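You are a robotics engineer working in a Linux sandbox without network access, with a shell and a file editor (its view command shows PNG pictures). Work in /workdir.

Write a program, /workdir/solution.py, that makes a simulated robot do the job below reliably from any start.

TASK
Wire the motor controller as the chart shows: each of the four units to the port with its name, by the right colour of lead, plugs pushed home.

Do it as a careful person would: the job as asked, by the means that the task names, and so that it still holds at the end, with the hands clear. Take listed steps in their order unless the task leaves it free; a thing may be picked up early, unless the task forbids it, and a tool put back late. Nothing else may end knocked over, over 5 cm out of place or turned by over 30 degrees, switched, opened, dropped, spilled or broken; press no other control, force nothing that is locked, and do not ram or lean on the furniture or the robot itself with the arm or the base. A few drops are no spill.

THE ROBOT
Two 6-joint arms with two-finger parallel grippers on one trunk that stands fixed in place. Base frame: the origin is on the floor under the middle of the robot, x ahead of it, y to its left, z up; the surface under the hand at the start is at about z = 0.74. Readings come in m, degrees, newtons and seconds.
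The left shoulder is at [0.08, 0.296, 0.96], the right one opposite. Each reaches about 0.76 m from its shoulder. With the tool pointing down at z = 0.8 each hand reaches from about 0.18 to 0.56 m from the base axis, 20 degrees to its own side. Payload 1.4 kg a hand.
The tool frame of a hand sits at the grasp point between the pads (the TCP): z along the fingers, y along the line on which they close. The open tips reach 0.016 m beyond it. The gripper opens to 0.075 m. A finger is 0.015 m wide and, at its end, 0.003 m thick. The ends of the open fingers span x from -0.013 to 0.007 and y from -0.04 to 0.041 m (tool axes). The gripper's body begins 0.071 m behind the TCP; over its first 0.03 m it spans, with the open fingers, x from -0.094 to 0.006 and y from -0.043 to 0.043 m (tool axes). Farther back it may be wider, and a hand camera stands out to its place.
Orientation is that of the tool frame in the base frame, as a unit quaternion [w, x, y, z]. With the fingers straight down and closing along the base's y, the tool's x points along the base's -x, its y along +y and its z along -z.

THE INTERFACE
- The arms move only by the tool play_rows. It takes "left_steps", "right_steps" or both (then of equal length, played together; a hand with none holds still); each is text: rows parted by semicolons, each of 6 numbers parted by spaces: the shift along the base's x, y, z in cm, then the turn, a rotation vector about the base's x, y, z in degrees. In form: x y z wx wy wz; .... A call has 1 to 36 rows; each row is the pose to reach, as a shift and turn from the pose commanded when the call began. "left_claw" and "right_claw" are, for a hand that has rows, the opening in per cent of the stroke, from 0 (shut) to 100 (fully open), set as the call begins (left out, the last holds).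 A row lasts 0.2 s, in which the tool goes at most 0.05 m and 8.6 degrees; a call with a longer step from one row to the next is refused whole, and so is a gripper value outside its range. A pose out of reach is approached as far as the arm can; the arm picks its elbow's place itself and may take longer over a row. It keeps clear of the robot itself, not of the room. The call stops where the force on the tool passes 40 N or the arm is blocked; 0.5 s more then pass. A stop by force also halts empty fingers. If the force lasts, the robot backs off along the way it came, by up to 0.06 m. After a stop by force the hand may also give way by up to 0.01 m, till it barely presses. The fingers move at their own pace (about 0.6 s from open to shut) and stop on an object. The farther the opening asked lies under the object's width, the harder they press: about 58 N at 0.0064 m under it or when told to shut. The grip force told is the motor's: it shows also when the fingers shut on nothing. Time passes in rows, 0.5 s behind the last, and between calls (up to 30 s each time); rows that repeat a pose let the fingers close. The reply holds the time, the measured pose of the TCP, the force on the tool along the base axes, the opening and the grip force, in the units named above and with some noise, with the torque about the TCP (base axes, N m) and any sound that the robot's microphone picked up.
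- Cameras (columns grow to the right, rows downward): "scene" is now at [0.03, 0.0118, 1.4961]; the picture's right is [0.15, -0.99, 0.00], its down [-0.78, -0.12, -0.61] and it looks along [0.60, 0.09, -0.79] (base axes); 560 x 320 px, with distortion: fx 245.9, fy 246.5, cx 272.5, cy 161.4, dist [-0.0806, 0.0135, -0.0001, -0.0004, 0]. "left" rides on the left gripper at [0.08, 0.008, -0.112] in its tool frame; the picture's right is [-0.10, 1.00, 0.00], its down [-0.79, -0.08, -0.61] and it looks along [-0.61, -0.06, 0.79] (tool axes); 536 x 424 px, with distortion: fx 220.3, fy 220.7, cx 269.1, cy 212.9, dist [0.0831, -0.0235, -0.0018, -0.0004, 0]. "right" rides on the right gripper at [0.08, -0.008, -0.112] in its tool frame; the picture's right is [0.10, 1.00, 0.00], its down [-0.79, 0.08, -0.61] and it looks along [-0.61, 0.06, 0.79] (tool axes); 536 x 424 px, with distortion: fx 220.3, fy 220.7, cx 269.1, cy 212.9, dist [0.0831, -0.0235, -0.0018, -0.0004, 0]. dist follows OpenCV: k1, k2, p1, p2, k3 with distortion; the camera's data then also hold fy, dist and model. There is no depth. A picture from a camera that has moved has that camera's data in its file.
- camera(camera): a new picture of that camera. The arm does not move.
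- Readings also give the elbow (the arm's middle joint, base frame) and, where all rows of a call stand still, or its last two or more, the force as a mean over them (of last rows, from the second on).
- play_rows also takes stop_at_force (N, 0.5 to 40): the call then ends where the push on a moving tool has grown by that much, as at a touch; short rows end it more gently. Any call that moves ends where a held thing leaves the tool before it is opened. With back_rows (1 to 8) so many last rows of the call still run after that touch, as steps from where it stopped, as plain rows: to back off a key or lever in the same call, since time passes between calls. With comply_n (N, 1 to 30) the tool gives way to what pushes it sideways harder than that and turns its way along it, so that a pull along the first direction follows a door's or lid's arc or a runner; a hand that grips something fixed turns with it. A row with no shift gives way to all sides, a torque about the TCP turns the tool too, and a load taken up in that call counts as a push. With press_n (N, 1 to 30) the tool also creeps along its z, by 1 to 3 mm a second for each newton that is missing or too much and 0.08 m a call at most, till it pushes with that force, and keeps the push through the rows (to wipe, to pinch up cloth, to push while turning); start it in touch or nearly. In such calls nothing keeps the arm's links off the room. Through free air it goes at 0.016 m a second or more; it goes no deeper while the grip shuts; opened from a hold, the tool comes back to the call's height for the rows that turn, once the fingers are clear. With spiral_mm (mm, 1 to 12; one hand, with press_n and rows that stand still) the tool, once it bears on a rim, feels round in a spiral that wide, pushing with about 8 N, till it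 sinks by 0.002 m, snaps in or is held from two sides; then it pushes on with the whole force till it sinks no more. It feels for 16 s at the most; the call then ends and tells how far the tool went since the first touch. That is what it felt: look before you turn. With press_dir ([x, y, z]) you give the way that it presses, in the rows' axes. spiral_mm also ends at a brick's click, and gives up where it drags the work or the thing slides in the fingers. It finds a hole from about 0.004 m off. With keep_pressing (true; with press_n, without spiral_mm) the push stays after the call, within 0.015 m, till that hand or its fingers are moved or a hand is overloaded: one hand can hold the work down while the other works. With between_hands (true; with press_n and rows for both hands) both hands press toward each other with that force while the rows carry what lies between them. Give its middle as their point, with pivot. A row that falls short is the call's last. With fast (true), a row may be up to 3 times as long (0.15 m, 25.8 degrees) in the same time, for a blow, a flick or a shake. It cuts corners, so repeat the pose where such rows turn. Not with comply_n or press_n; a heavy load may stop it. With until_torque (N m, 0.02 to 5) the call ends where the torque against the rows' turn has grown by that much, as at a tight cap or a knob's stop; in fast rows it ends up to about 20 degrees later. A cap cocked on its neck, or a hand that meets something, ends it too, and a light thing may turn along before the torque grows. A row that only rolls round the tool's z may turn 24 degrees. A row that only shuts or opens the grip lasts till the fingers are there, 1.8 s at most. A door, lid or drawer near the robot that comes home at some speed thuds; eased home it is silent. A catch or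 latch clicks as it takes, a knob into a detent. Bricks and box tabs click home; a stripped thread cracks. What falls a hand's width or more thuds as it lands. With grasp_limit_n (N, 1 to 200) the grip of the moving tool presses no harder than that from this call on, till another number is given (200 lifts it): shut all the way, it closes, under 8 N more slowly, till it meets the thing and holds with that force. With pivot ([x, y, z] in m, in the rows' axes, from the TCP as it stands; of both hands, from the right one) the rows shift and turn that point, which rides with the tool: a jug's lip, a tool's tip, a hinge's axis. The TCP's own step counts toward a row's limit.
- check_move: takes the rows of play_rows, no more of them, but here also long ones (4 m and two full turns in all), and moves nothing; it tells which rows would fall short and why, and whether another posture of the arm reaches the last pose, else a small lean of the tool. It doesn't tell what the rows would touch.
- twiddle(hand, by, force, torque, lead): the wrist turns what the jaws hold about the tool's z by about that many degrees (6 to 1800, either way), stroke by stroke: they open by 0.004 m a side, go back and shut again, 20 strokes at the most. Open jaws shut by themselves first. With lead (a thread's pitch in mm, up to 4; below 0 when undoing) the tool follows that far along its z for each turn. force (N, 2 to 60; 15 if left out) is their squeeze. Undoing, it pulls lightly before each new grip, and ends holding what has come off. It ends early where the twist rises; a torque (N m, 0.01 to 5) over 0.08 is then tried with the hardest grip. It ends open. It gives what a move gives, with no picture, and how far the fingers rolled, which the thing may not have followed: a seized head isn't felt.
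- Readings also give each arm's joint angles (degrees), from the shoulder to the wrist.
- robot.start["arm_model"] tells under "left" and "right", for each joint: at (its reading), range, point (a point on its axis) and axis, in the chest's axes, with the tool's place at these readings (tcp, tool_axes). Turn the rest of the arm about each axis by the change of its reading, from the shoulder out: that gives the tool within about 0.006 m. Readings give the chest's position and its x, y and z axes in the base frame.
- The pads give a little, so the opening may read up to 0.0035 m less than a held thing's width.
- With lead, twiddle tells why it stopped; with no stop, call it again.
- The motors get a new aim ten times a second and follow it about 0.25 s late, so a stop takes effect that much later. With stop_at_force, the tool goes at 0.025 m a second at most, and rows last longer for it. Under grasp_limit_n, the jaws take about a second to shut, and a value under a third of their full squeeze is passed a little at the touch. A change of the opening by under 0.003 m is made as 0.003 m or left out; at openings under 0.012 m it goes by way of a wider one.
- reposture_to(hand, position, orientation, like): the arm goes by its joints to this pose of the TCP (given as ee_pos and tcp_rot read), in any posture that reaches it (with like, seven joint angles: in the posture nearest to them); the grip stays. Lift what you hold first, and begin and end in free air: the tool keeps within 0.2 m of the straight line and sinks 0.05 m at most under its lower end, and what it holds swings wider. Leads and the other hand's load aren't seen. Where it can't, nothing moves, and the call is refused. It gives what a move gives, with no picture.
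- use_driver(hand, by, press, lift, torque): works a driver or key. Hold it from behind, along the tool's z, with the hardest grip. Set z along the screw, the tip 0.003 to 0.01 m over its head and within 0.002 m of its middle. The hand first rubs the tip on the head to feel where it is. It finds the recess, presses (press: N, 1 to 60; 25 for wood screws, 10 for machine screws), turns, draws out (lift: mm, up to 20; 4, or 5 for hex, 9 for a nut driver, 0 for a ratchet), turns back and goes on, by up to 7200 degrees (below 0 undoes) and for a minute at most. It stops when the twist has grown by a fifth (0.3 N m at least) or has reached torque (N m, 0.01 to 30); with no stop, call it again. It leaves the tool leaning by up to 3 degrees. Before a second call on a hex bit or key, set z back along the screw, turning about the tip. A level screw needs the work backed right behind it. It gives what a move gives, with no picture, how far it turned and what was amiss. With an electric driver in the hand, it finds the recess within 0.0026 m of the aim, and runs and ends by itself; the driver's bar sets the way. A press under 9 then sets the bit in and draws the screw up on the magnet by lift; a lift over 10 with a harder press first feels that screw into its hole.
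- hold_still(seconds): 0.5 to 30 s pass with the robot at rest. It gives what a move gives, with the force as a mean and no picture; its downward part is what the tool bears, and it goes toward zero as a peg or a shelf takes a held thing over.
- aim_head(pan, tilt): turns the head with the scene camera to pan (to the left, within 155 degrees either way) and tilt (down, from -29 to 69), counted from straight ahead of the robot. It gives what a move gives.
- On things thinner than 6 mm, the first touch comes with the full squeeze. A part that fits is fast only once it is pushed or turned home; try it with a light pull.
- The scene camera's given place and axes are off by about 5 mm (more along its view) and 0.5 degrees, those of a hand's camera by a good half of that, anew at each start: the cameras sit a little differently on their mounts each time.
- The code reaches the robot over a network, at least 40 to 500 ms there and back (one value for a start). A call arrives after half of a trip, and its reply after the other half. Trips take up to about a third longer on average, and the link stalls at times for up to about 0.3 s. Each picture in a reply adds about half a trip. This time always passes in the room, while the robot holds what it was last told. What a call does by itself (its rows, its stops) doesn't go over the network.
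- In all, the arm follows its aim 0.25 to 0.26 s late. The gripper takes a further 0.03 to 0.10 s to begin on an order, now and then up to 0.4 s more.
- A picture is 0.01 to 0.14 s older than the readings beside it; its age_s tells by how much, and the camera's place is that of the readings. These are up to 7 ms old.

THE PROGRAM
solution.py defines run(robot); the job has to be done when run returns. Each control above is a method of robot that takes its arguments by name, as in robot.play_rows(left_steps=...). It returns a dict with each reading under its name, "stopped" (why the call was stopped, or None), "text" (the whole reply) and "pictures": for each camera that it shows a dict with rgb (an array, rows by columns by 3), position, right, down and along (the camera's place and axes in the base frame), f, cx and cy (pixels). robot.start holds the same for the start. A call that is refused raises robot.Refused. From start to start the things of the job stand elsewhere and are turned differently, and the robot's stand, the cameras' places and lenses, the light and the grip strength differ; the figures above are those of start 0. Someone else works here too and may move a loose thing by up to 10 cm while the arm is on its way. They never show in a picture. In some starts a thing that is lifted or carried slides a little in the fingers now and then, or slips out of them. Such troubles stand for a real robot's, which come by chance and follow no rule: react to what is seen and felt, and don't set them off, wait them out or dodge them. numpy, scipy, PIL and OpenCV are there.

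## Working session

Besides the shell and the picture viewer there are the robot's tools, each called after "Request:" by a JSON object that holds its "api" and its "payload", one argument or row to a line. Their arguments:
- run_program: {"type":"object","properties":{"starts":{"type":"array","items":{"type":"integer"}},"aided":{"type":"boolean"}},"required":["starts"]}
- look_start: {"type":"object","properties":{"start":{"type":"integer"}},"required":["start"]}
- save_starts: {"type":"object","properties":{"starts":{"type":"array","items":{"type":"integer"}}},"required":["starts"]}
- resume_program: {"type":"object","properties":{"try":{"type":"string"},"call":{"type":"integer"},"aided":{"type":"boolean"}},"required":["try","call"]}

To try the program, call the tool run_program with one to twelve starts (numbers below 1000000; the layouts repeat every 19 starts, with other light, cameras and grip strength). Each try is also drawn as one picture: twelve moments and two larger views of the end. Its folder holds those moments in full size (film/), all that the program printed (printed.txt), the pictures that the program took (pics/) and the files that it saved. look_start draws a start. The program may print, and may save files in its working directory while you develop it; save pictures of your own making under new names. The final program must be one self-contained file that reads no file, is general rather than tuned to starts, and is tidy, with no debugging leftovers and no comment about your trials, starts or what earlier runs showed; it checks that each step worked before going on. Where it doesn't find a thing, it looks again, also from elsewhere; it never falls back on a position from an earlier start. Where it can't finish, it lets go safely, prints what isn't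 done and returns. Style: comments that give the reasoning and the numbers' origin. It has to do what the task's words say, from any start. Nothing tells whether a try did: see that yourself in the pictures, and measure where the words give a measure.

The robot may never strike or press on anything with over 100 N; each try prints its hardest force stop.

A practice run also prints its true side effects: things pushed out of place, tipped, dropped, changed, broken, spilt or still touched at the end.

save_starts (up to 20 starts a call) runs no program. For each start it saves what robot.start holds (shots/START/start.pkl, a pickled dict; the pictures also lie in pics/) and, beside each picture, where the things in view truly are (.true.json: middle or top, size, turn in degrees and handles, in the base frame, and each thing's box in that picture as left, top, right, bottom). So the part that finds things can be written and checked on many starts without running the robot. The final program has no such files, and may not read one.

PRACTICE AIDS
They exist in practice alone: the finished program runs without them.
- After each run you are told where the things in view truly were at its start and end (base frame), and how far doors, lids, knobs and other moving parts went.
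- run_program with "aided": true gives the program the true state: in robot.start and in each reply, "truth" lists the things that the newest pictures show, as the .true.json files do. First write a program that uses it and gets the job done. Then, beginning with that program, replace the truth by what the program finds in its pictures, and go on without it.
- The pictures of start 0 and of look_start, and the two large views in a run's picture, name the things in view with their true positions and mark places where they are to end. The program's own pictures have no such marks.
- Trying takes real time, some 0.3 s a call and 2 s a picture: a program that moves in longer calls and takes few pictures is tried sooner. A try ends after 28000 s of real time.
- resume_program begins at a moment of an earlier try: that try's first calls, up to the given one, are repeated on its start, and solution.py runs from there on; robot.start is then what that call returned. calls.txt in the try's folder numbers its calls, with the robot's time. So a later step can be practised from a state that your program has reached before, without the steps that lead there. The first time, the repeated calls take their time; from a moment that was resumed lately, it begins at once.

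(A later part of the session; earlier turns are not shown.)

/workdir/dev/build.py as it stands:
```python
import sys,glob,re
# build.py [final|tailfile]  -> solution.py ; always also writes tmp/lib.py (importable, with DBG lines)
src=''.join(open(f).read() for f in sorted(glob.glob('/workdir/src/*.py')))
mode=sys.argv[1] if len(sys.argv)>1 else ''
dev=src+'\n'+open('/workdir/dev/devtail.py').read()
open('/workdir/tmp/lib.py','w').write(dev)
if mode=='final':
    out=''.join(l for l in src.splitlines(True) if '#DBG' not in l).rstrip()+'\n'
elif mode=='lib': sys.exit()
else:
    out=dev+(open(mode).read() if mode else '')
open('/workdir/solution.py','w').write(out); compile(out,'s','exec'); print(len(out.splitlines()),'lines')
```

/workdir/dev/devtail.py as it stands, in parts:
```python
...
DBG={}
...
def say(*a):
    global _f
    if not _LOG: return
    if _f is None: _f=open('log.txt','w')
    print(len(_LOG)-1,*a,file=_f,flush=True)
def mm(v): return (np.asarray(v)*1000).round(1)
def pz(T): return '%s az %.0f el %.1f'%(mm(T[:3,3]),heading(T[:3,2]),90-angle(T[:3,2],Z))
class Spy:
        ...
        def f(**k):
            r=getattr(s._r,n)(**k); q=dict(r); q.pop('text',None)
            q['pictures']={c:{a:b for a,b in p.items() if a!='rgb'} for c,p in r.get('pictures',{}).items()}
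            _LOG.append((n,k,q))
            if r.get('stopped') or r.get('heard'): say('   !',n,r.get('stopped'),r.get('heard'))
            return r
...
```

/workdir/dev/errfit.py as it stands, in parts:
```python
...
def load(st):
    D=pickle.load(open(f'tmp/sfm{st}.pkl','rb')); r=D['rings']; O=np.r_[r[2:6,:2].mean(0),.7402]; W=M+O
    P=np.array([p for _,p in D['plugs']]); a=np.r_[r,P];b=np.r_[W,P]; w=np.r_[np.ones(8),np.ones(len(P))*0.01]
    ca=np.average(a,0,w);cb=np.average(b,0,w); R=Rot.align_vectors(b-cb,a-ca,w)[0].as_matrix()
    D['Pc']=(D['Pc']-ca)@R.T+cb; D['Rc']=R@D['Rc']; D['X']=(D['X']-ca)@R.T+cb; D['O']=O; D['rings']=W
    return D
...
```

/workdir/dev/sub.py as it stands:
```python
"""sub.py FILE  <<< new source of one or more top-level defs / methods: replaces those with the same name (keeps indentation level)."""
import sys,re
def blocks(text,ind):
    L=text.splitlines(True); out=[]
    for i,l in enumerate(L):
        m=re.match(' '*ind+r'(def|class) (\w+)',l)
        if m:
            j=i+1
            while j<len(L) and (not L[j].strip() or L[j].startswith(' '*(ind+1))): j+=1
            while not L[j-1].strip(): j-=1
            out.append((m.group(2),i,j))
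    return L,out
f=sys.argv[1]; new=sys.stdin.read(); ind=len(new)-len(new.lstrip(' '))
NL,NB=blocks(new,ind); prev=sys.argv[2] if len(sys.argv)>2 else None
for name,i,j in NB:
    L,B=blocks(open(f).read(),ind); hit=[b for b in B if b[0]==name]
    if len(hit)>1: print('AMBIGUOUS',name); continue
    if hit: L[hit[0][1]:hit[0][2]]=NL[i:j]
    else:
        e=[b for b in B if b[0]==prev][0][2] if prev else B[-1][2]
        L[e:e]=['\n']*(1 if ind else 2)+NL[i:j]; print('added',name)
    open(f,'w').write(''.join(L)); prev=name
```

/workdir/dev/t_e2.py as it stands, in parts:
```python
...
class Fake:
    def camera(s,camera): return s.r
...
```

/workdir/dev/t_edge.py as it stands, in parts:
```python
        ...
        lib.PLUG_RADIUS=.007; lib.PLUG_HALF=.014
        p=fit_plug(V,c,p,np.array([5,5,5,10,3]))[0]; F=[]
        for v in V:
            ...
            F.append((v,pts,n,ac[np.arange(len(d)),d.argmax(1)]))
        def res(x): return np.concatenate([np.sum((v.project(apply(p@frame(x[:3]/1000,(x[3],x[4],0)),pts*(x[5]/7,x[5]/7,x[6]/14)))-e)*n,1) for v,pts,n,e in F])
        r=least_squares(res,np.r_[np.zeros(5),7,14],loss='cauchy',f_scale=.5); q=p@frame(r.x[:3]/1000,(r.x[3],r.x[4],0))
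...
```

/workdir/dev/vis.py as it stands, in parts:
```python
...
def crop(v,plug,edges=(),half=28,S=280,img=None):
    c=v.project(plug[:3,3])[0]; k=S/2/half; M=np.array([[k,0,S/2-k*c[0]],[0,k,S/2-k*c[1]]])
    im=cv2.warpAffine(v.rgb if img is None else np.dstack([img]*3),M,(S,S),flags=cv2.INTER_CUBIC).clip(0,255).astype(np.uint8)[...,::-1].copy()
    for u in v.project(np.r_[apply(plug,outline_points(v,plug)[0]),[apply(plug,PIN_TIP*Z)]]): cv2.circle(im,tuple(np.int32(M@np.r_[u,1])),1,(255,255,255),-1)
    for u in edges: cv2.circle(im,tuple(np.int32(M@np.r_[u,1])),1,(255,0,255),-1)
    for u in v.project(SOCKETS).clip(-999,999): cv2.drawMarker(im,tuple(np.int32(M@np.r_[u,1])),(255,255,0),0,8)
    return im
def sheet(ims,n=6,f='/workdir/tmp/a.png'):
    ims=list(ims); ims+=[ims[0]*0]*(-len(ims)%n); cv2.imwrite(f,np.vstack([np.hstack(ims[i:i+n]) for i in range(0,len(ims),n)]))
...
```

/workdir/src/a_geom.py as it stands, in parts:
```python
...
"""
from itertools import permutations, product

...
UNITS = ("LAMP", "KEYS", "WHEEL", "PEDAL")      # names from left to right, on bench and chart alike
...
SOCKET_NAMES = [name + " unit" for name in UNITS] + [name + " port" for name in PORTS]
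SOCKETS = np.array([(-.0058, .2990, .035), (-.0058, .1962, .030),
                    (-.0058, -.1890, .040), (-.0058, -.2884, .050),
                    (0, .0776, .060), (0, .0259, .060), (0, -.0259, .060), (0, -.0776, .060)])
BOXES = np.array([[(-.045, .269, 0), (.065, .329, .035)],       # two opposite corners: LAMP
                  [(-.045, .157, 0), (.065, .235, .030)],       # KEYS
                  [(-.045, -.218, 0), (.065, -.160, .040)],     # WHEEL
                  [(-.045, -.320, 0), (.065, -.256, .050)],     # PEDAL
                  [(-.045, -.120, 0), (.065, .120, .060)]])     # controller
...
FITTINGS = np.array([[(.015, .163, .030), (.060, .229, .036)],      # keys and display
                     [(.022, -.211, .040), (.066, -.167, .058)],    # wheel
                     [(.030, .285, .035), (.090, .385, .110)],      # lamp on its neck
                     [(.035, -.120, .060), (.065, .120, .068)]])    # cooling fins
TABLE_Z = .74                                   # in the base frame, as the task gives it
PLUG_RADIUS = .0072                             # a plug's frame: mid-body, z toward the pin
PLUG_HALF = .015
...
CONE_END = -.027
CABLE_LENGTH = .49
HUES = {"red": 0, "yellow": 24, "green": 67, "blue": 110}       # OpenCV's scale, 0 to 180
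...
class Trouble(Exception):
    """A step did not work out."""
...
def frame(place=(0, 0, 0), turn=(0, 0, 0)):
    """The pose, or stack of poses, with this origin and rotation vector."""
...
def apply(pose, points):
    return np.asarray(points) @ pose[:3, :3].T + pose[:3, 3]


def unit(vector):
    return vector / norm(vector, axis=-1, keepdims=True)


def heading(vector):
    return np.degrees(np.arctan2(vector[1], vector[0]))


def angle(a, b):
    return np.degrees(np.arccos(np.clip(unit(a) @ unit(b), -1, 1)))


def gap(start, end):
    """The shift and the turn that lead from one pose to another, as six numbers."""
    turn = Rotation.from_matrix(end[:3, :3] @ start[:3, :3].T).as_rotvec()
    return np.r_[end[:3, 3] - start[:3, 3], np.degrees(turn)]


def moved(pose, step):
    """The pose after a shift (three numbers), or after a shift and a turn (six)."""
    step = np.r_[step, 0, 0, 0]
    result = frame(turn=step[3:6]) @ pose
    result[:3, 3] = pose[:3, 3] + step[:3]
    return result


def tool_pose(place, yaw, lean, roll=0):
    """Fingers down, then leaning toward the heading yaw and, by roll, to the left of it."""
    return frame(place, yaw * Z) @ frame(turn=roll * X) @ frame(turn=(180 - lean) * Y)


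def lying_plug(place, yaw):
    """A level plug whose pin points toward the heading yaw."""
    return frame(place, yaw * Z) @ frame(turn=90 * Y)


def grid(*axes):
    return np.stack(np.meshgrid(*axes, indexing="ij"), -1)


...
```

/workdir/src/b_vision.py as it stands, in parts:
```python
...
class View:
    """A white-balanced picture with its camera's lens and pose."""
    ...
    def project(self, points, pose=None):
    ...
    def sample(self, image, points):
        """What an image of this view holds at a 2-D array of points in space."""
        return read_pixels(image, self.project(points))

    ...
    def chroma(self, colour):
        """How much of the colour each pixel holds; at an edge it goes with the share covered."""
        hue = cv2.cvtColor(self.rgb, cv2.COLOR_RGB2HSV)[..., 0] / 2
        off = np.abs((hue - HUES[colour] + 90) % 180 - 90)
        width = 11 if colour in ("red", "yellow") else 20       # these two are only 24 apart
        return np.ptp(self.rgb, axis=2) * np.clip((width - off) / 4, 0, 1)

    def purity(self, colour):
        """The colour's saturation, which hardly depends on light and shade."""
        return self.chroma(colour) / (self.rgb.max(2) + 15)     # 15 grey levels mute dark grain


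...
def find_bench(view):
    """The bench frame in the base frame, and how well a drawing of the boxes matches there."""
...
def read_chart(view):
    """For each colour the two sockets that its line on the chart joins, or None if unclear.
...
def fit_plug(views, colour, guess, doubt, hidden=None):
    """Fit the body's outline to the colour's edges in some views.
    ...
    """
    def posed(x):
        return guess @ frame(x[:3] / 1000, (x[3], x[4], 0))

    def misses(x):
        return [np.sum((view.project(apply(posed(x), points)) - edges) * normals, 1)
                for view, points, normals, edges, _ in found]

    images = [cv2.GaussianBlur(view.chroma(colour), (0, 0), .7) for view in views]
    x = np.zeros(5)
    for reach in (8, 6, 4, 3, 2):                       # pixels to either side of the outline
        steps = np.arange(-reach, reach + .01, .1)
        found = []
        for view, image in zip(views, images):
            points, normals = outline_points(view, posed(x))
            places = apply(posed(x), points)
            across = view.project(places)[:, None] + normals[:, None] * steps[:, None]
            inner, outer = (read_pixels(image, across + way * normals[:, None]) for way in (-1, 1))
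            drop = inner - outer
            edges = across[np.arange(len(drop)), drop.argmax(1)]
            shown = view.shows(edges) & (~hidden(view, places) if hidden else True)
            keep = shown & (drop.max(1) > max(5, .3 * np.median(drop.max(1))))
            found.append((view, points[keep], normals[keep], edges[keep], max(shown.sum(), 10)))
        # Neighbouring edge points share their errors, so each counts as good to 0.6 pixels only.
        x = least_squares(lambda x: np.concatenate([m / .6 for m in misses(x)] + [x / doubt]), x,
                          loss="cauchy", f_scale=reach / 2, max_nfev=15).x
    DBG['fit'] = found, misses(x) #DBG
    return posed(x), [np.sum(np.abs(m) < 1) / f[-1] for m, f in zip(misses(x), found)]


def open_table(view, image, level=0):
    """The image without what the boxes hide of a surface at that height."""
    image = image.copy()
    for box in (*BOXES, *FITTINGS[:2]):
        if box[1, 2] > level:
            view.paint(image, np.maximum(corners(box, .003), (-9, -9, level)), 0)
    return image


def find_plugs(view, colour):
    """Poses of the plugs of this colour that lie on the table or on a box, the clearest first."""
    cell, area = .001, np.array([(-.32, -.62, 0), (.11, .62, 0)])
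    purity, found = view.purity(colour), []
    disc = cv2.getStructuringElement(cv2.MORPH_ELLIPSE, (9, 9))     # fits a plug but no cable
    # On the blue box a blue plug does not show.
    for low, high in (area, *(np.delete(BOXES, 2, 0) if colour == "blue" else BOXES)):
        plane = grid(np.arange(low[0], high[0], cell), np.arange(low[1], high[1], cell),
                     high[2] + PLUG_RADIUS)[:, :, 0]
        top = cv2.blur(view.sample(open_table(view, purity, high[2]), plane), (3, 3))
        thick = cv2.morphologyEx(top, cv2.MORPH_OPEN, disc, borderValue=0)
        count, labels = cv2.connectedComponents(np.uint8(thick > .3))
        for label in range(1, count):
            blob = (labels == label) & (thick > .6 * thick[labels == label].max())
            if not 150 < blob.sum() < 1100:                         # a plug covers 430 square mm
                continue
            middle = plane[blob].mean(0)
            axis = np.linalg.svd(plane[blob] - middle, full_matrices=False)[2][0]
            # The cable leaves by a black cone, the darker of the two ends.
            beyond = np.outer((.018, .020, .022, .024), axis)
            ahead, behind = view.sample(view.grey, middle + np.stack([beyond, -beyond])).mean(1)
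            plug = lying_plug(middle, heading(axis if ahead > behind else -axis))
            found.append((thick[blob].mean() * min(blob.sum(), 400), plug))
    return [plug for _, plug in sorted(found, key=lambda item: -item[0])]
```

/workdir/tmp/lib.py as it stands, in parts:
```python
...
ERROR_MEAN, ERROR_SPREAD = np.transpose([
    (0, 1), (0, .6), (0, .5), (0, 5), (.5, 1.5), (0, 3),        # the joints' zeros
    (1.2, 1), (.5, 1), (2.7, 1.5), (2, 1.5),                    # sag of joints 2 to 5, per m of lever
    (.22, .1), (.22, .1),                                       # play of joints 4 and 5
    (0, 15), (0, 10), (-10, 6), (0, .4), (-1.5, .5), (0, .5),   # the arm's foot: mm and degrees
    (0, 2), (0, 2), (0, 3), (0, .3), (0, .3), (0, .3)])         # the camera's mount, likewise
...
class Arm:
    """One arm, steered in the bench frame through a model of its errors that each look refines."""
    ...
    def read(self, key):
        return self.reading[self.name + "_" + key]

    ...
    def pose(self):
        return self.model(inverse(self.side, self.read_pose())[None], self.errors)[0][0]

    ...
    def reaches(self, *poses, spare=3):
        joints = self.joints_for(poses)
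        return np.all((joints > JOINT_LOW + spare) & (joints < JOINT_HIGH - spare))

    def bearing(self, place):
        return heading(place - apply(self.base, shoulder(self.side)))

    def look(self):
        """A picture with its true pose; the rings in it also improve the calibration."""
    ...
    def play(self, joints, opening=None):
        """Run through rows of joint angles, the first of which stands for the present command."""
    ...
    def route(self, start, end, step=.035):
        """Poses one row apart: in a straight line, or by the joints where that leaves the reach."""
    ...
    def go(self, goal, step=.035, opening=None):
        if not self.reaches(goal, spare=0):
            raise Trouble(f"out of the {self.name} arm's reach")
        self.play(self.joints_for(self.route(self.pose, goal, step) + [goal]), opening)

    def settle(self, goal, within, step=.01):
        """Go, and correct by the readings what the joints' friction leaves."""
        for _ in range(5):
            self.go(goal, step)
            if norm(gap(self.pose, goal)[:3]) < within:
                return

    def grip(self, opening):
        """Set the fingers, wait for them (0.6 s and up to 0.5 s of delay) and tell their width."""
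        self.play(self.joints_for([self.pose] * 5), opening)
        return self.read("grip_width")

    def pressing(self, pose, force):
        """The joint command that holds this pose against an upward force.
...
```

View /workdir/tmp/a.png

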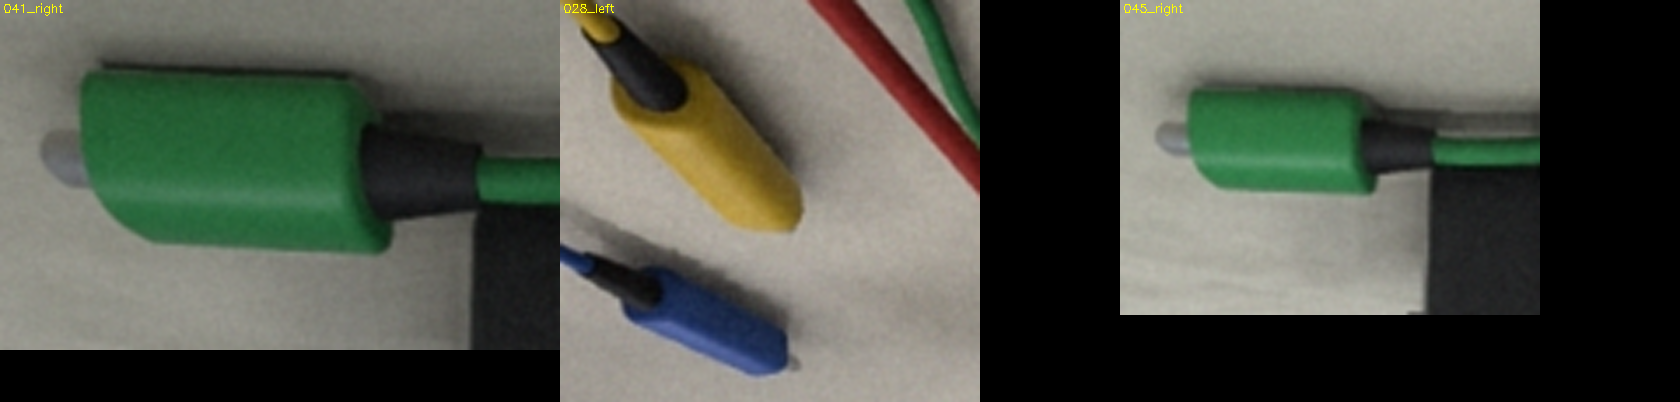

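```bash
cd /workdir && python - <<'E'
s=open('src/a_geom.py').read()
a=s.index('PLUG_RADIUS ='); b=s.index('CABLE_LENGTH')
s=s[:a]+'''# A plug's body is a rounded square bar; its frame lies mid-body, with z toward the pin.
PLUG_RADIUS, PLUG_HALF, PIN_TIP, CONE_END = .007, .014, .022, -.028
'''+s[b:]
open('src/a_geom.py','w').write(s)
s=open('src/b_vision.py').read()
s=s.replace('''    images = [cv2.GaussianBlur(view.chroma(colour), (0, 0), .7) for view in views]
''','''    # Shade moves the chroma's edge inward and blur the purity's outward: take their mean.
    images = [cv2.GaussianBlur(np.sqrt(view.chroma(colour) * view.purity(colour)), (0, 0), .7)
              for view in views]
''').replace("max(5, .3 * np.median","max(.5, .3 * np.median")
open('src/b_vision.py','w').write(s)
E
python dev/sub.py src/b_vision.py <<'E'
def outline_points(view, plug):
    """Points of the body (plug's frame) that lie on its outline, and the outline's normals."""
    turns = np.linspace(0, 2 * np.pi, 40, endpoint=False)
    rim = np.c_[np.cos(turns), np.sin(turns), 0 * turns]
    rim *= PLUG_RADIUS / norm(rim, 3.6, axis=1, keepdims=True)      # corners rounded by 4 mm
    along_rim = np.roll(rim, -1, 0) - np.roll(rim, 1, 0)
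    eye = apply(inv(plug), view.pose[:3, 3])
    aside = np.cross(unit((rim - eye) * (1, 1, 0)), eye)[:, 2]
    spots = [(rim[k] + z * Z, .001 * Z)
             for k in (aside.argmin(), aside.argmax()) for z in np.linspace(-.0115, .0115, 12)]
    aside = np.abs(aside) / np.abs(aside).max()
    for end in (-1, 1):
        in_view = end * eye[2] > PLUG_HALF              # then the far rim makes the outline
        cone = in_view and end < 0                      # which the cone hides in the middle
        part = ((rim @ eye < 0) == in_view) & (aside >= .6 * cone) & (aside < (.92 if cone else .75))
        spots += zip(rim[part] + end * PLUG_HALF * Z, along_rim[part])
    points, tangents = map(np.array, zip(*spots))
    pixels = view.project(apply(plug, points))
    normals = unit(view.project(apply(plug, points + tangents)) - pixels)[:, ::-1] * (1, -1)
    outward = np.sum(normals * (pixels - view.project(plug[:3, 3])), 1, keepdims=True)
    return points, normals * np.sign(outward)
E
python dev/build.py lib; sed -i 's/def res(x): return np.concatenate(\[/def res(x): return np.concatenate([x[4:5]*1]+[/; s/5,5,5,10,3/5,5,5,10,.3/' dev/t_edge.py dev/t_cal.py; python dev/t_edge.py; python dev/t_cal.py | cut -c1-4,30-
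```

```text
23
chroma r,half,z,tilt,res [ 6.74 12.91  5.94  0.01  0.24] [0.13 0.49 1.19 0.08 0.05]
sqrt r,half,z,tilt,res [ 6.85 13.13  5.88 -0.02  0.24] [0.14 0.35 1.2  0.1  0.05]
purity r,half,z,tilt,res [ 6.9  13.15  6.23 -0.04  0.23] [0.17 0.19 0.96 0.09 0.05]
rgb r,half,z,tilt,res [ 6.9  13.34  6.04 -0.04  0.24] [0.18 0.29 0.64 0.09 0.04]
0 l  pick [-0.9  0.5 -1. ] [-0.1 -0.6 -0. ] ins [-1.7  0.3 -0.3] z [-0.8 -1.   0.1 -1.6] 1view [-8. 18.] 4s
0 r  pick [-1.   0.2 -0.8] [-0.1 -0.5 -0.1] ins [-1.6 -0.1 -0.3] z [-1.3  0.4 -1. ] 1view [-12.7  29.9] 3s
2 l  pick [-0.  -0.1 -0.2] [-0.  -0.1 -0. ] ins [-1.   0.1 -0.2] z [-0.5  0.6 -0.6 -1.1] 1view [-5.3 54.5] 3s
2 r  pick [-0.9  0.4 -0.7] [-0.1 -0.4 -0. ] ins [-1.   0.2 -0.1] z [-3.7 -1.7  0.2 -2.2] 1view [-9.5 16.1] 4s
3 l  pick [-1.9 -0.1 -1.5] [ 0.  -0.9  0.1] ins [-2.4  0.3  0.5] z [-1.3  4.  -1.1 -0.8] 1view [-10.7  66.8] 4s
3 r  pick [-1.3  0.  -0.8] [-0.1 -0.6 -0.1] ins [-1.8 -0.1 -0.2] z [ 0.  -0.7  0.  -0.1] 1view [-0.7  6.5] 4s
8 l  pick [-1.3 -0.  -1.7] [-0.  -0.8  0. ] ins [-0.9 -0.1  0. ] z [-0.2 -0.7 -1.2 -1.7] 1view [-11.  21.] 4s
8 r  pick [-0.2  0.2  0.5] [-0.1  0.  -0. ] ins [-1.1  0.1 -0.1] z [-2.1 -0.5 -1.7] 1view [-7.9  7.1] 3s
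26 l5 pick [-0.2  0.1 -1. ] [-0.1 -0.3 -0.1] ins [-0.5 -0.2 -0.3] z [-1.3  0.8 -0.2 -1. ] 1view [-3.5  7. ] 4s
26 r2 pick [-0.7  1.  -0.4] [-0.3 -0.3 -0.1] ins [-1.2  0.3 -0.2] z [-1.1 -1.3 -0.2 -3.5] 1view [-7.3 30.8] 4s
```

```bash
cd /workdir && sed -i 's/= .007, .014, .022, -.028/= .007, .0133, .0213, -.027/' src/a_geom.py && python - <<'E'
s=open('src/a_geom.py').read()
s=s.replace('''TABLE_Z = .74 ''','''TABS = np.array([[(-.067, y - .011, 0), (-.045, y + .011, .005)] for y in BOXES[:, :, 1].mean(1)])
SEATED = SOCKETS[:, None] + [(-.008, -.008, 0), (.008, .008, .05)]  # what a plugged-in plug fills
BACKDROP = np.array([(.15, -.6, 0), (.5, .6, .3)])                  # the chart stands in here
TABLE_Z = .74 ''')
open('src/a_geom.py','w').write(s)
s=open('src/b_vision.py').read()
s=s.replace("def open_table(view, image, level=0):","def open_table(view, image, seated, level=0):").replace("what the boxes hide of","what the boxes and seated plugs hide of").replace("(*BOXES, *FITTINGS[:2]):","(*BOXES, *FITTINGS[:2], *SEATED[list(seated)]):").replace("def find_plugs(view, colour):","def find_plugs(view, colour, seated=()):").replace("open_table(view, purity, high[2])","open_table(view, purity, seated, high[2])")
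open('src/b_vision.py','w').write(s)
E
python dev/sub.py src/b_vision.py find_plugs <<'E'
def find_cable(view, colour, seated):
    """Points, 2 mm apart, where a lead of this colour lies on the table."""
    plane = grid(np.arange(-.29, .11, .002), np.arange(-.59, .59, .002), .003)[:, :, 0]
    return plane[view.sample(open_table(view, view.purity(colour), seated), plane) > .25]
E
cat > src/d_plan.py <<'E'
# -------------------------------------------------------------------------------------- planning
# A finger is a wedge (tool frame): its face toward the camera runs along z, its back slopes away
# at 49 degrees, and it thickens from 3 mm at the tip to 30 mm at the root.
TIP = np.array([-.003, 0, .016])
SLIM = .026                                     # an opening that leaves 6 mm beside a plug
Grasp = namedtuple("Grasp", "arm pose opening ready")   # ready: the plug can be stood up from it


@lru_cache
def hand_points(opening):
    """Points on the fingers, the gripper's body, the wrist and the camera (tool frame)."""
    points = [TIP + share * (root - TIP) + (tip_x * (1 - share), y, 0)
              for share in np.linspace(0, 1, 14) ** 1.4
              for tip_x, root in ((0, (-.079, 0, -.049)), (.003, (-.04, 0, -.06)),
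                                  (.006, (.005, 0, -.069)))
              for y in np.outer((-1, 1), opening / 2 + np.array([0, .003 + .027 * share])).ravel()]
    bodies = (grid(np.linspace(-.094, .006, 5), np.linspace(-.046, .046, 5), (-.071, -.101)),
              grid((-.084, -.044, -.004), (-.04, 0, .04), (-.14, -.17, -.2)),
              grid((.04, .07, .105), (-.03, 0, .03), (-.098, -.14)))
    return np.vstack([points] + [body.reshape(-1, 3) for body in bodies])


def in_fingers(hand, points, narrow, wide):
    """Which points the fingers cover, 1 mm to spare, on their way between two openings."""
    x, y, z = np.moveaxis(apply(inv(hand), points), -1, 0)
    back = TIP[2] + .001 - z
    return ((back > 0) & (back < .09) & (x < .005) & (x > TIP[0] - 1.17 * back)
            & (np.abs(y) >= narrow / 2) & (np.abs(y) < wide / 2 + .003 + .33 * back))


class Obstacles:
    """The boxes with all that stands on them, some loose plugs and some points of cable."""

    def __init__(self, seated, plugs=(), cables=(), more=()):
        boxes = (*BOXES, *FITTINGS, *TABS, BACKDROP, *SEATED[list(seated)], *np.array(more))
        self.frames = inv([frame(box.mean(0)) for box in boxes] + list(plugs))
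        self.halves = np.array([(box[1] - box[0]) / 2 for box in boxes]
                               + [(PLUG_RADIUS, PLUG_RADIUS, PIN_TIP)] * len(plugs))
        self.cables = np.vstack([np.zeros((0, 3)), *cables])

    def distance(self, points):
        local = points @ self.frames[:, :3, :3].swapaxes(1, 2) + self.frames[:, None, :3, 3]
        beyond = np.abs(local) - self.halves[:, None]
        return (norm(np.maximum(beyond, 0), axis=2) + np.minimum(beyond.max(2), 0)).min()

    def clearance(self, poses, opening):
        return self.distance(np.vstack([apply(pose, hand_points(opening)) for pose in poses]))


def backed(pose, distance):
    return pose @ frame(-distance * Z)


def lifted(pose, height):
    return moved(pose, max(height - pose[2, 3], 0) * Z)


def grasp_pose(place, floor, yaw, lean, roll, opening):
    """The hand astride a place, with its lower fingertip down at the height floor."""
    pose = tool_pose(place, yaw, lean, roll) @ frame(-TIP)
    across = np.cross(pose[:3, 1], frame(turn=yaw * Z)[:3, 0])
    lowest = apply(pose, hand_points(opening))[:, 2].min()
    return moved(pose, across * (floor - lowest) / across[2])


def usable(grasp, obstacles, room):
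    """Whether the hand can come in along its fingers, with so much room, and lift again."""
    way = [backed(grasp.pose, distance) for distance in (0, .012, .03, .05, .07)]
    return (grasp.arm.reaches(way[0], way[-1], lifted(grasp.pose, .1))
            and obstacles.clearance(way, grasp.opening) > room)


def snagged(grasp, obstacles, spare=0):
    """How many points of other leads' cables lie where the fingers close."""
    return in_fingers(grasp.pose, obstacles.cables, 0, grasp.opening + 2 * spare).sum()


def ready_grasps(arms, plug):
    """Grasps from which a plug on the table can be stood up, the best first.

    The fingers come from the cable's side and make about 58 degrees with the plug. At 49 their
    backs would lie on the table; past 62 the camera would touch it at the low sockets. The pads
    square the plug as they close, so they may start a little askew.
    """
    for arm, askew, slant in product(arms, (0, -10, 10), (58, 61, 55)):
        opening = SLIM + .004 * bool(askew)
        pose = grasp_pose(apply(plug, .001 * Z), .0005, heading(-plug[:3, 2]) + askew, slant - 90,
                          0, opening)
        yield Grasp(arm, pose, opening, True)


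def moving_grasps(arms, plug):
    """Grasps from above, only to lay a plug down elsewhere, the best first."""
    floor = plug[2, 3] - PLUG_RADIUS
    options = sorted(product((0, -12, 12, -24, 24), (0, -15, 15, -30, 30), (0, -.007, .007)),
                     key=lambda option: np.abs(option) @ (2, 1, 3000))
    for (roll, lean, along), arm, flip in product(options, arms, (180, 0)):
        pose = grasp_pose(apply(plug, along * Z), floor + .0045 * (roll == 0) + .001,
                          heading(plug[:3, 2]) + flip, lean, roll, .022)
        yield Grasp(arm, pose, .022, False)


def upright(held, socket, height, yaw):
    """The hand's pose that stands a held plug upright, its pin so high over a socket."""
    hand = tool_pose((0, 0, 0), yaw, angle(held[:3, 2], Z))
    hand = frame(turn=np.degrees(np.cross((hand @ held)[:3, 2], -Z))) @ hand
    return moved(hand, SOCKETS[socket] + height * Z - apply(hand @ held, PIN_TIP * Z))


def watching_pose(arm, place, worker):
    """Where the free hand's camera sees a place from as far to the worker's side as it can."""
    busy = cKDTree(apply(worker, hand_points(SLIM)))
    options = sorted(product((85, 75, 65, 55, 45), (.18, .21, .24, .27, .3, .34, .38)),
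                     key=lambda option: option[1] / np.sin(np.radians(option[0])) ** 2)
    for aside, distance in options:
        around = frame(turn=(heading(worker[:3, 2]) - arm.side * aside) * Z)
        eye = place + apply(around, (-distance, 0, .15))
        for lean, swivel in product((35, 45), (0, 15, 30)):
            hand = tool_pose(eye, arm.bearing(eye) - arm.side * swivel, lean)
            hand = hand @ frame(-arm.mount[:3, 3])
            x, y, z = apply(inv(hand @ arm.mount), place)
            points = apply(hand, hand_points(0))
            if (abs(x) < .7 * z and -.8 * z < y < -.22 * z      # the fingers hide the lower half
                    and arm.reaches(hand) and busy.query(points)[0].min() > .045
                    and points[:, 0].max() < BACKDROP[0, 0]):
                return hand
    return None


E
cat > src/e_job.py <<'E'
# ------------------------------------------------------------------------------------------- job
ROW = np.array([(-.05, -.33, 0), (.07, .39, .12)])      # cables may arch anywhere in here
# Calibration poses of the left hand (x, y, z, yaw, lean), mirrored for the right: from above, as
# when taking a plug and as when plugging it in, for the errors change with the posture.
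TOUR = ((-.02, .20, .21, -5, 18), (-.02, .06, .20, -22, 22), (-.05, .15, .20, 25, 12),
        (-.05, .12, .20, -55, 15), (-.12, .28, .15, -85, -32), (-.12, .14, .13, -100, -30),
        (-.13, .20, .12, -70, -32), (-.13, .05, .16, -105, -25), (-.03, .12, .19, -20, 30),
        (-.04, .25, .15, -6, 58), (-.03, .03, .16, -30, 58), (-.06, -.08, .22, -55, 42))


class Job:
    def __init__(self, robot):
        self.robot = robot
        self.arms = [Arm(robot, "left"), Arm(robot, "right")]
        self.base = None                        # the base frame in the bench frame
        self.wiring = {}                        # colour: its two sockets
        self.seated = set()                     # sockets whose plug is home
        self.plugs, self.cables = {}, {}        # by colour: what lay loose at the last look

    # ---- getting about
    def travel(self, arm, goal, opening=None):
        """Move by the lowest way that keeps 2 cm from the boxes, or else by the clearest."""
        obstacles, start = Obstacles(self.seated, more=[ROW, [(-9, -9, -9), (9, 9, .02)]]), arm.pose
        ways = []
        for height in (0, .12, .16, .2, .24):
            stops = [lifted(pose, height) for pose in (start, goal) if pose[2, 3] < height] + [goal]
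            if arm.reaches(*stops, spare=0):
                poses = [pose for leg in zip([start] + stops, stops) for pose in arm.route(*leg)]
                squeeze = sum(max(.02 - obstacles.clearance([pose], SLIM), 0) for pose in poses)
                ways.append((squeeze + .02 * height, stops))
        for stop in min(ways, key=lambda way: way[0], default=(0, [goal]))[1]:
            arm.go(stop, opening=opening)

    def park(self, arm):
        """Beside the table's near corner, out of the head camera's sight."""
        goal = arm.base @ tool_pose((.25, .52 * arm.side, 1), 40 * arm.side, 10)
        if self.base is None:
            arm.go(goal, opening=0)
        elif norm(gap(arm.pose, goal)[:3]) > .04:
            self.travel(arm, goal)

    def head_view(self, pan=0, tilt=56):
        self.robot.aim_head(pan=pan, tilt=tilt)
        return View(self.robot.camera(camera="scene")["pictures"]["scene"])

    # ---- finding things
    def orient(self):
        """Find the boxes and read the chart."""
        for arm in self.arms:
            self.park(arm)
        for pan, tilt in ((0, 56), (15, 50), (-15, 50), (0, 42), (30, 56), (-30, 56)):
            view = self.head_view(pan, tilt)
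            bench, score = find_bench(view)
            view.pose = inv(bench) @ view.pose
            wiring = read_chart(view) if score > .65 else None      # wrong places score up to 0.62
            say('bench', bench[:3, 3], heading(bench[:, 0]), score) #DBG
            if wiring:
                self.base, self.wiring = inv(bench), wiring
                for arm in self.arms:
                    arm.base = self.base
                return
        raise Trouble("the boxes and the chart were not found")

    def calibrate(self, arm):
        for nearer in (0, .04):
            for x, y, z, yaw, lean in TOUR:
                goal = tool_pose((x - nearer, y * arm.side, z), yaw * arm.side, lean)
                if arm.reaches(goal, spare=8):
                    self.travel(arm, goal)
                    arm.look()
                else: say('skip', x, y, z) #DBG
            if len(arm.sightings) >= 8:
                say('cal', arm.name, (ERROR_MEAN + ERROR_SPREAD * arm.errors).round(1).tolist()) #DBG
                return self.park(arm)
        raise Trouble(f"the {arm.name} camera does not find the sockets")

    def survey(self, pan=0):
        """See from above where the loose plugs and the cables lie now."""
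        for arm in self.arms:
            self.park(arm)
        view = self.head_view(pan)
        view.pose = self.base @ view.pose
        for colour in HUES:
            loose = len(set(self.wiring[colour]) - self.seated)
            self.plugs[colour] = find_plugs(view, colour, self.seated)[:loose]
            self.cables[colour] = find_cable(view, colour, self.seated)
        say('survey', *['%s(%.0f,%.0f,%.0f)' % (c[0], *mm(p[:2, 3]), heading(p[:, 2])) for c in HUES for p in self.plugs[c]]) #DBG

    def look_closer(self, arm, colour, plug):
        """The plug as the hand camera sees it; its surroundings are brought up to date too."""
        view, place = arm.look(), plug[:3, 3]
        for other in HUES:
            seen = [p for p in find_plugs(view, other, self.seated) if norm(p[:3, 3] - place) < .13]
            if other == colour:
                if not seen:
                    raise Trouble(f"the {colour} plug is no longer there")
                nearest = min(seen, key=lambda p: norm(p[:3, 3] - place))
            else:
                self.plugs[other] = seen + [old for old in self.plugs[other] if
                                            all(norm(gap(old, new)[:3]) > .02 for new in seen)]
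                old, new = self.cables[other], find_cable(view, other, self.seated)
                self.cables[other] = np.r_[old[norm(old - place, axis=1) > .05],
                                           new[norm(new - place, axis=1) <= .05]]
        plug, share = fit_plug([view], colour, nearest, (.3, 4, 4, 15, .3))
        say('  see', pz(plug), np.round(share, 2)); spy_fit([view], plug) #DBG
        return plug

    def obstacles(self, colour):
        others = [other for other in HUES if other != colour]
        return Obstacles(self.seated, [plug for other in others for plug in self.plugs[other]],
                         [self.cables[other] for other in others])

    # ---- taking a plug
    def arms_for(self, colour, socket):
        """The arms that reach a socket; the left one is best for a lead's left end."""
        leftmost = max(self.wiring[colour], key=lambda k: SOCKETS[k, 1])
        arms = self.arms if socket == leftmost else self.arms[::-1]
        return arms[:1] if socket < len(UNITS) else arms

    def choose_grasp(self, colour, socket, plug):
        obstacles = self.obstacles(colour)
        if plug[2, 3] < 2 * PLUG_RADIUS:
            for grasp in ready_grasps(self.arms_for(colour, socket), plug):
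                if snagged(grasp, obstacles) < 3 and usable(grasp, obstacles, .003):
                    return grasp
        nearest_first = sorted(self.arms, key=lambda arm: -arm.side * plug[1, 3])
        for grasp in moving_grasps(nearest_first, plug):
            if usable(grasp, obstacles, .002):
                return grasp
        raise Trouble(f"no room to take the {colour} plug")

    def take(self, colour, socket, plug):
        """Close the fingers on a plug. Returns the grasp and the plug's pose in the hand."""
        grasp = self.choose_grasp(colour, socket, plug)
        for _ in range(4):                      # the plug may have been moved meanwhile
            arm, aimed = grasp.arm, grasp.pose
            for other in self.arms:
                if other is not arm:
                    self.park(other)
            self.travel(arm, backed(aimed, .07), grasp.opening)
            plug = self.look_closer(arm, colour, plug)
            grasp = self.choose_grasp(colour, socket, plug)
            change = gap(aimed, grasp.pose)
            if grasp.arm is arm and norm(change[:3]) < .02 and norm(change[3:]) < 25:
                break
        else:
            raise Trouble(f"the {colour} plug does not stay in one place")
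        arm.go(backed(grasp.pose, .05), opening=grasp.opening)
        arm.settle(backed(grasp.pose, .02), .0015)
        view = arm.look()
        now, (share,) = fit_plug([view], colour, plug, (.1, 4, 4, 10, .1))
        change = gap(plug, now)
        say('  grasp', arm.name, 'ready' if grasp.ready else 'move', pz(grasp.pose), 'near', mm(change[:3]), change[5].round(1), round(share, 2)); spy_fit([view], now) #DBG
        if share < .45 or norm(change[:3]) > .005:
            raise Trouble(f"the {colour} plug has moved")
        goal = now @ inv(plug) @ grasp.pose
        arm.go(goal, .006)
        say('  down', mm(gap(goal, arm.pose)[:3]), gap(goal, arm.pose)[3:].round(1), arm.read('ft_force')) #DBG
        width = arm.grip(0)
        if not .0095 < width < (.0155 if grasp.ready else .021):    # it reads up to 3.5 mm short
            raise Trouble(f"the fingers closed to {width * 1000:.0f} mm, not on the plug")
        # The pads have centred the plug between them and squared it.
        held = inv(arm.pose) @ now
        held = frame(held[:3, 3] * (1, 0, 1), angle(held[:3, 2] * (1, 0, 1), Z) * np.sign(held[0, 2]) * Y) @ frame(turn=180 * (held[1, 1] < 0) * Z)
        say('  held', width, pz(held)) #DBG
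        return grasp, held

    def lay_down(self, arm, held, colour, socket):
        """Put a held plug on the nearest clear spot from which it can be taken well."""
        obstacles, plug = self.obstacles(colour), arm.pose @ held
        taker = self.arms_for(colour, socket)[0]
        anchors = SOCKETS[list(self.seated & set(self.wiring[colour]))]
        cables = cKDTree(np.r_[obstacles.cables, [(9, 9, 9)]])

        def cost(spot):
            crowding = max(.03 - cables.query(apply(spot, np.outer((.01, -.01, -.03), Z)))[0].min(), 0)
            return norm(gap(plug, spot)[:3]) + 10 * crowding

        spots = [lying_plug((x, y, PLUG_RADIUS + .001), taker.side * yaw) for x, y, yaw in
                 product(np.arange(-.23, -.11, .015), np.arange(-.4, .41, .025), (95, 115))]
        for spot, room in product(sorted(spots, key=cost), (.015,)):
            goal = spot @ inv(held)
            goal = moved(goal, max(.001 - apply(goal, hand_points(SLIM))[:, 2].min(), 0) * Z)
            if (np.all(norm(anchors - spot[:3, 3], axis=1) < CABLE_LENGTH - .06)
                    and usable(Grasp(arm, goal, SLIM, False), obstacles, .008)
                    and all(usable(next(ready_grasps([taker], spot @ frame(turn=turn * X))),
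                                   obstacles, room) for turn in (-12, 12))):    # the cable may turn it
                break
        else:
            raise Trouble(f"no clear spot for the {colour} plug")
        say('  lay', pz(spot)) #DBG
        arm.go(backed(arm.pose, .03), .01)
        self.travel(arm, lifted(goal, .06))
        arm.go(lifted(goal, goal[2, 3] + .012), .02)
        arm.go(goal, .005)
        arm.grip(SLIM)
        arm.go(backed(arm.pose, .07), .015)

    # ---- plugging in
    def aim(self, arm, held, colour, socket):
        """Bring the plug upright over its socket and measure it there with both cameras."""
        helper = self.arms[arm is self.arms[0]]
        obstacles = Obstacles(self.seated)
        straight = arm.bearing(SOCKETS[socket])
        yaw = max((straight + turn for turn in (0, -8, 8, -16, 16)), key=lambda yaw: min(
            .006, obstacles.clearance([upright(held, socket, 0, yaw)], .022)))
        over = upright(held, socket, .025, yaw)
        arm.go(backed(arm.pose, .02), .01)
        arm.go(lifted(arm.pose, .1), .02)
        before = lifted(moved(over, apply(frame(turn=yaw * Z), -.1 * X)), .125)
        self.travel(arm, before)
        arm.go(over, .02)
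        post = watching_pose(helper, SOCKETS[socket] + .025 * Z, over)
        say('  yaw', round(yaw), round(straight), 'post', post is not None and pz(post)) #DBG
        if post is not None:
            self.travel(helper, post, 0)

        def hidden(view, places):
            rays = unit(view.pose[:3, 3] - places)[:, None] * np.arange(0, .06, .001)[:, None]
            return in_fingers(arm.pose, places[:, None] + rays, .014, .014).any(1) & (view is not own)

        for height in (.025, .012, .012):
            arm.settle(upright(held, socket, height, yaw), .0015)
            own = arm.look()
            views = [own] + ([helper.look()] if post is not None else [])
            plug, shares = fit_plug(views, colour, arm.pose @ held, (4, 2, 4, 1.5, 5), hidden)
            g = gap(np.eye(4), inv(arm.pose @ held) @ plug); spy_fit(views, plug) #DBG
            say('  aim', mm(g[:3]), g[3:5].round(1), np.round(shares, 2), 'tilt %.1f' % angle(plug[:3, 2], -Z), 'ring', [(v.rings[socket] - v.project(SOCKETS[socket])[0]).round(1).tolist() if socket in v.rings else None for v in views], truth(colour, inv(self.base) @ plug)) #DBG
            if shares[0] < .5:
                raise Trouble(f"the {colour} plug is not where the fingers took it")
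            held = inv(arm.pose) @ plug
        return held, yaw

    def push_home(self, arm, held, socket, yaw):
        def depth():
            return SOCKETS[socket, 2] - apply(arm.pose @ held, PIN_TIP * Z)[2]

        def at(height, force=0):
            return arm.pressing(moved(upright(held, socket, height, yaw), shift), force)

        off = lambda: mm(apply(frame(turn=-yaw * Z), apply(arm.pose @ held, PIN_TIP * Z) - SOCKETS[socket])) #DBG
        for ahead, left in ((0, 0), (-1.2, 0), (1.2, 0), (0, 1), (0, -1), (-2.4, 0), (2.4, 0), (-1.2, 1), (-1.2, -1), (1.2, 1), (1.2, -1)):
            shift = apply(frame(turn=yaw * Z), (ahead / 1000, left / 1000, 0))
            arm.settle(moved(upright(held, socket, .002, yaw), shift), .0006)
            o = [off()] #DBG
            arm.heard = ""
            arm.play([at(.002), at(.001), at(0), at(-.001)])
            o.append(off()) #DBG
            arm.play([at(-.001), at(-.0025, 1), at(-.004, 3), at(-.005, 6), at(-.005, 6)])
            say('  tap', ahead, left, *o, off()) #DBG
            last = at(-.005, 6)
            if depth() > .0045:
                for force in (10, 14, 18, 22, 26):
                    now = at(-.005 - force * .0002, force)
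                    arm.play(np.linspace(last, now, 3))
                    last = now
                    say('   push', force, off()) #DBG
                    if "snap" in arm.heard:
                        arm.play(np.linspace(last, at(-.008), 6))
                        return
            arm.play(np.linspace(last, at(-.003), 5))
            arm.play([at(-.003), at(0), at(.003)])
        raise Trouble("the plug did not go in")

    def plug_in(self, colour, socket):
        arms = self.arms_for(colour, socket)
        if not self.plugs[colour]:
            raise Trouble(f"no loose {colour} plug in sight")
        plug = max(self.plugs[colour], key=lambda plug: arms[0].side * plug[1, 3])
        grasp, held = self.take(colour, socket, plug)
        arm = grasp.arm
        if not grasp.ready:
            return self.lay_down(arm, held, colour, socket)
        held, yaw = self.aim(arm, held, colour, socket)
        self.push_home(arm, held, socket, yaw)
        arm.grip(.022)
        arm.go(moved(arm.pose, apply(frame(turn=yaw * Z), (-.03, 0, .008))), .01)
        arm.go(moved(arm.pose, apply(frame(turn=yaw * Z), (-.06, 0, .04))), .02)
        self.seated.add(socket)
        self.park(self.arms[arm is self.arms[0]])

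    def next_socket(self):
        """Short leads first, as the long ones stretch across them, and of a lead's two ends the
        one that drags the other least."""
        def span(colour):
            return np.ptp(SOCKETS[list(self.wiring[colour]), 1])

        def drag(socket):
            side = self.arms_for(colour, socket)[0].side
            far_end = min(self.plugs[colour], key=lambda plug: side * plug[1, 3], default=np.eye(4))
            return norm(far_end[:3, 3] - SOCKETS[socket])

        for colour in sorted(HUES, key=span):
            empty = set(self.wiring[colour]) - self.seated
            if empty:
                return colour, min(empty, key=drag)
        return None

    def work(self):
        self.orient()
        for arm in self.arms:
            self.calibrate(arm)
        for _ in range(14):
            self.survey()
            step = self.next_socket()
            if step is None:
                return
            say('==', step[0], SOCKET_NAMES[step[1]]) #DBG
            self.plug_in(*step)


def run(robot):
    Job(robot).work()
E
sed -i 's/^from itertools import/from collections import namedtuple\nfrom functools import lru_cache\nfrom itertools import/' src/a_geom.py
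cat >> dev/devtail.py <<'E'
_FITS=[]
def spy_fit(views,plug):
    _FITS.append([(v.call,v.pose,plug,f[3]) for v,f in zip(views,DBG['fit'][0])]); _pk.dump(_FITS,open('fits.pkl','wb'))
def truth(colour,plug):
    T=[t for _,_,r in _LOG[-2:] for t in r.get('truth',[]) if t['name']==colour+' plug']
    if not T: return ''
    c=apply(plug,-.0037*Z); t=min(T,key=lambda t:norm(t['centre']-c))
    return 'TRUE %s tilt %s'%(mm(t['centre']-c).round(),t.get('tilt'))
E
cat > dev/fits.py <<'E'
# fits.py RUN [from to] : crops of plug fits
from vis import *
run=glob.glob('/workdir/runs/'+sys.argv[1])[0]; lo,hi=map(int,sys.argv[2:4]) if len(sys.argv)>2 else (0,9999)
V=views(run); ims=[]
for F in pickle.load(open(run+'/fits.pkl','rb')):
    for call,pose,plug,edges in F:
        if lo<=call<=hi and (len(sys.argv)<5 or eval(sys.argv[4])):
            v=V[call](); v.pose=pose; im=crop(v,plug,edges,half=220*.03/norm(pose[:3,3]-plug[:3,3]),S=210); cv2.putText(im,str(call),(2,12),0,.45,(0,255,255)); ims.append(im)
sheet(ims[:32],8)
E
python dev/build.py
```

```text
added find_cable
1086 lines
```

Request:
{"api": "run_program", "payload": {
  "starts": [2],
  "aided": true
}}

```text
start 2: the program ran to its end; ended at 191 s after 107 calls; force stops 0; side effects: green lead a is still touched; picture: runs/010_start2/film.png
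truly, at the start (base frame, m): yellow lead middle [0.408, -0.102, 0.743]; yellow plug middle [0.396, 0.162, 0.747], turned 174.0 degrees; yellow plug middle [0.42, -0.367, 0.747], turned 11.0 degrees; red lead middle [0.314, -0.152, 0.743]; red plug middle [0.296, 0.112, 0.747], turned 176.0 degrees; red plug middle [0.333, -0.416, 0.747], turned 12.0 degrees; blue lead middle [0.354, -0.022, 0.743]; blue plug middle [0.347, 0.242, 0.747], turned 10.0 degrees; blue plug middle [0.363, -0.287, 0.747], turned 174.0 degrees; green lead middle [0.428, 0.007, 0.743]; green plug middle [0.415, 0.272, 0.747], turned 11.0 degrees; green plug middle [0.441, -0.257, 0.747], turned 11.0 degrees
truly, at the end (base frame, m): yellow lead middle [0.408, -0.102, 0.743]; yellow plug middle [0.396, 0.162, 0.747], turned 174.0 degrees; yellow plug middle [0.42, -0.367, 0.747], turned 11.0 degrees; red lead middle [0.314, -0.152, 0.743]; red plug middle [0.296, 0.112, 0.747], turned 176.0 degrees; red plug middle [0.333, -0.416, 0.747], turned 12.0 degrees; blue lead middle [0.354, -0.022, 0.743]; blue plug middle [0.347, 0.242, 0.747], turned 10.0 degrees; blue plug middle [0.363, -0.287, 0.747], turned 174.0 degrees; green lead middle [0.499, -0.065, 0.808]; green plug middle [0.532, -0.065, 0.817], turned -38.0 degrees; green plug middle [0.458, -0.233, 0.747], turned -160.0 degrees; wiring chart middle [0.783, -0.036, 0.873], turned -94.0 degrees
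^^^^^^^^^^^^^^^^^^^^^
  File "solution.py", line 987, in push_home
    arm.play(np.linspace(last, now, 3))
    ~~~~~~~~^^^^^^^^^^^^^^^^^^^^^^^^^^^
  File "solution.py", line 562, in play
    raise Trouble(f"the {self.name} arm stopped: {self.reading['stopped']}")
<run_path>.Trouble: the left arm stopped: stopped in row 2 (left hand): the arm was blocked; the commanded pose is now the measured one
```

```bash
cd /workdir && cut -c1-200 runs/010*/log.txt | head -90
```

```text
4 chart (np.float32(8.0), np.float32(5.2), ('yellow', 'blue', 'green', 'red'))
4 bench [ 0.5307 -0.0327  0.74  ] 1.0 0.7737883
6    look l [0, 1, 4, 5, 6] [-4.1 -6.5 -1.2] [ 0.39 -3.71  1.03]
6 skip -0.02 0.06 0.2
6 skip -0.05 0.15 0.2
8    look l [1, 4, 5, 6, 7] [-1.5 -3.8 -3. ] [-0.19 -0.24  0.14]
8 skip -0.12 0.28 0.15
8 skip -0.12 0.14 0.13
8 skip -0.13 0.2 0.12
8 skip -0.13 0.05 0.16
10    look l [1, 4, 5, 6, 7] [-1.6 -0.8  0.6] [-0.08 -0.38  0.17]
12    look l [0, 1, 4] [-0.6 -0.1  2. ] [0.13 0.01 0.25]
14    look l [2, 4, 5, 6, 7] [-0.1 -0.2  2.2] [-0.08 -0.03 -0.03]
26 skip -0.12 0.14 0.13
26 skip -0.13 0.2 0.12
26 skip -0.13 0.05 0.16
34 cal left [-0.4, 0.3, 0.2, -4.4, 2.2, 0.1, 1.3, -0.5, 1.6, 2.3, 0.2, 0.3, -25.9, -5.5, -1.8, 0.0, -1.2, 0.1, -0.7, 1.9, 5.5, 0.1, 0.1, 0.1]
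37    look r [2, 3, 4, 5, 6, 7] [6.1 4.9 0. ] [0.19 4.35 1.5 ]
39    look r [4, 5, 6, 7] [ 2.8 -1.3  1.3] [-0.25  0.77  0.09]
41    look r [2, 3, 5, 6, 7] [ 1.7 -2.5 -0.7] [-0.05  0.17  0.02]
43    look r [2, 4, 5, 6, 7] [ 0.7 -1.9  0.5] [-0.02 -0.34 -0.19]
57    look r [2, 3, 6, 7] [ 0.7 -0.6  2.1] [ 0.05 -0.    0.08]
59    look r [1, 4, 5, 6] [ 0.4 -0.4  1.4] [ 0.08 -0.    0.07]
61 cal right [0.9, 0.3, 0.3, 4.8, -0.5, -0.2, 2.3, -0.2, 0.1, 2.1, 0.2, 0.2, 22.7, -2.4, -9.5, 0.3, -1.6, 0.2, 0.7, 0.6, 2.9, 0.2, -0.0, -0.1]
64 survey r(-237,154,91) r(-204,-376,-82) y(-136,203,88) y(-118,-327,-84) g(-96,-217,-84) g(-117,312,91) b(-174,-247,-87) b(-185,284,89)
64 == green WHEEL port
67   see [-117.6  312.5    7. ] az 93 el -0.1 [1.]
73   grasp left ready [-117.5  308.4   15.9] az 93 el -61.0 near [0.  0.2 0. ] 0.4 0.81
74   down [ 0.8 -0.1  2.2] [-0.1 -0.3  0.3] [-0.8, 0.9, 2.3]
75   held 0.0132 [-1.4  0.  11.9] az 0 el 29.0
81   yaw -38 -38 post [   5.  -112.4  213.3] az 16 el -45.0
85   aim [ 1.1 -0.6  0.6] [-0.4  0.4] [0.79 0.92] tilt 0.9 ring [None, [0.0, 0.1]] TRUE [ 2. -8. -1.] tilt 1
89    look l [] [0. 0. 0.] [0. 0. 0.]
90   aim [-0.1 -0.   0.5] [ 0.7 -3.9] [0.93 1.  ] tilt 3.9 ring [None, [-0.0, -0.0]] TRUE [ 2. -6. -2.] tilt 2
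94    look l [] [0. 0. 0.] [0. 0. 0.]
95   aim [0.4 0.  0.1] [ 0.2 -0.5] [0.88 0.96] tilt 0.6 ring [None, [-0.0, -0.0]] TRUE [ 2. -7. -1.] tilt 2
102   tap 0 0 [0.6 1.2 2. ] [0.4 1.2 0.1] [-2.4  1.5 -5. ]
103    push 10 [-3.9  0.  -9.9]
104    push 14 [ -5.3   1.1 -11.9]
105    push 18 [ -8.3   1.  -16.1]
106    push 22 [ -9.4   2.  -17.5]
107    ! play_rows stopped in row 2 (left hand): the arm was blocked; the commanded pose is now the measured one None
107 Traceback (most recent call last):
  File "solution.py", line 1071, in run
    try: _main(Spy(robot))
         ~~~~~^^^^^^^^^^^^
  File "solution.py", line 1045, in run
    Job(robot).work()
    ~~~~~~~~~~~~~~~^^
  File "solution.py", line 1041, in work
    self.plug_in(*step)
    ~~~~~~~~~~~~^^^^^^^
  File "solution.py", line 1007, in plug_in
    self.push_home(arm, held, socket, yaw)
    ~~~~~~~~~~~~~~^^^^^^^^^^^^^^^^^^^^^^^^
  File "solution.py", line 987, in push_home
    arm.play(np.linspace(last, now, 3))
    ~~~~~~~~^^^^^^^^^^^^^^^^^^^^^^^^^^^
  File "solution.py", line 562, in play
    raise Trouble(f"the {self.name} arm stopped: {self.reading['stopped']}")
<run_path>.Trouble: the left arm stopped: stopped in row 2 (left hand): the arm was blocked; the commanded pose is now the measured one

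107 real s 201 cpu 9
```

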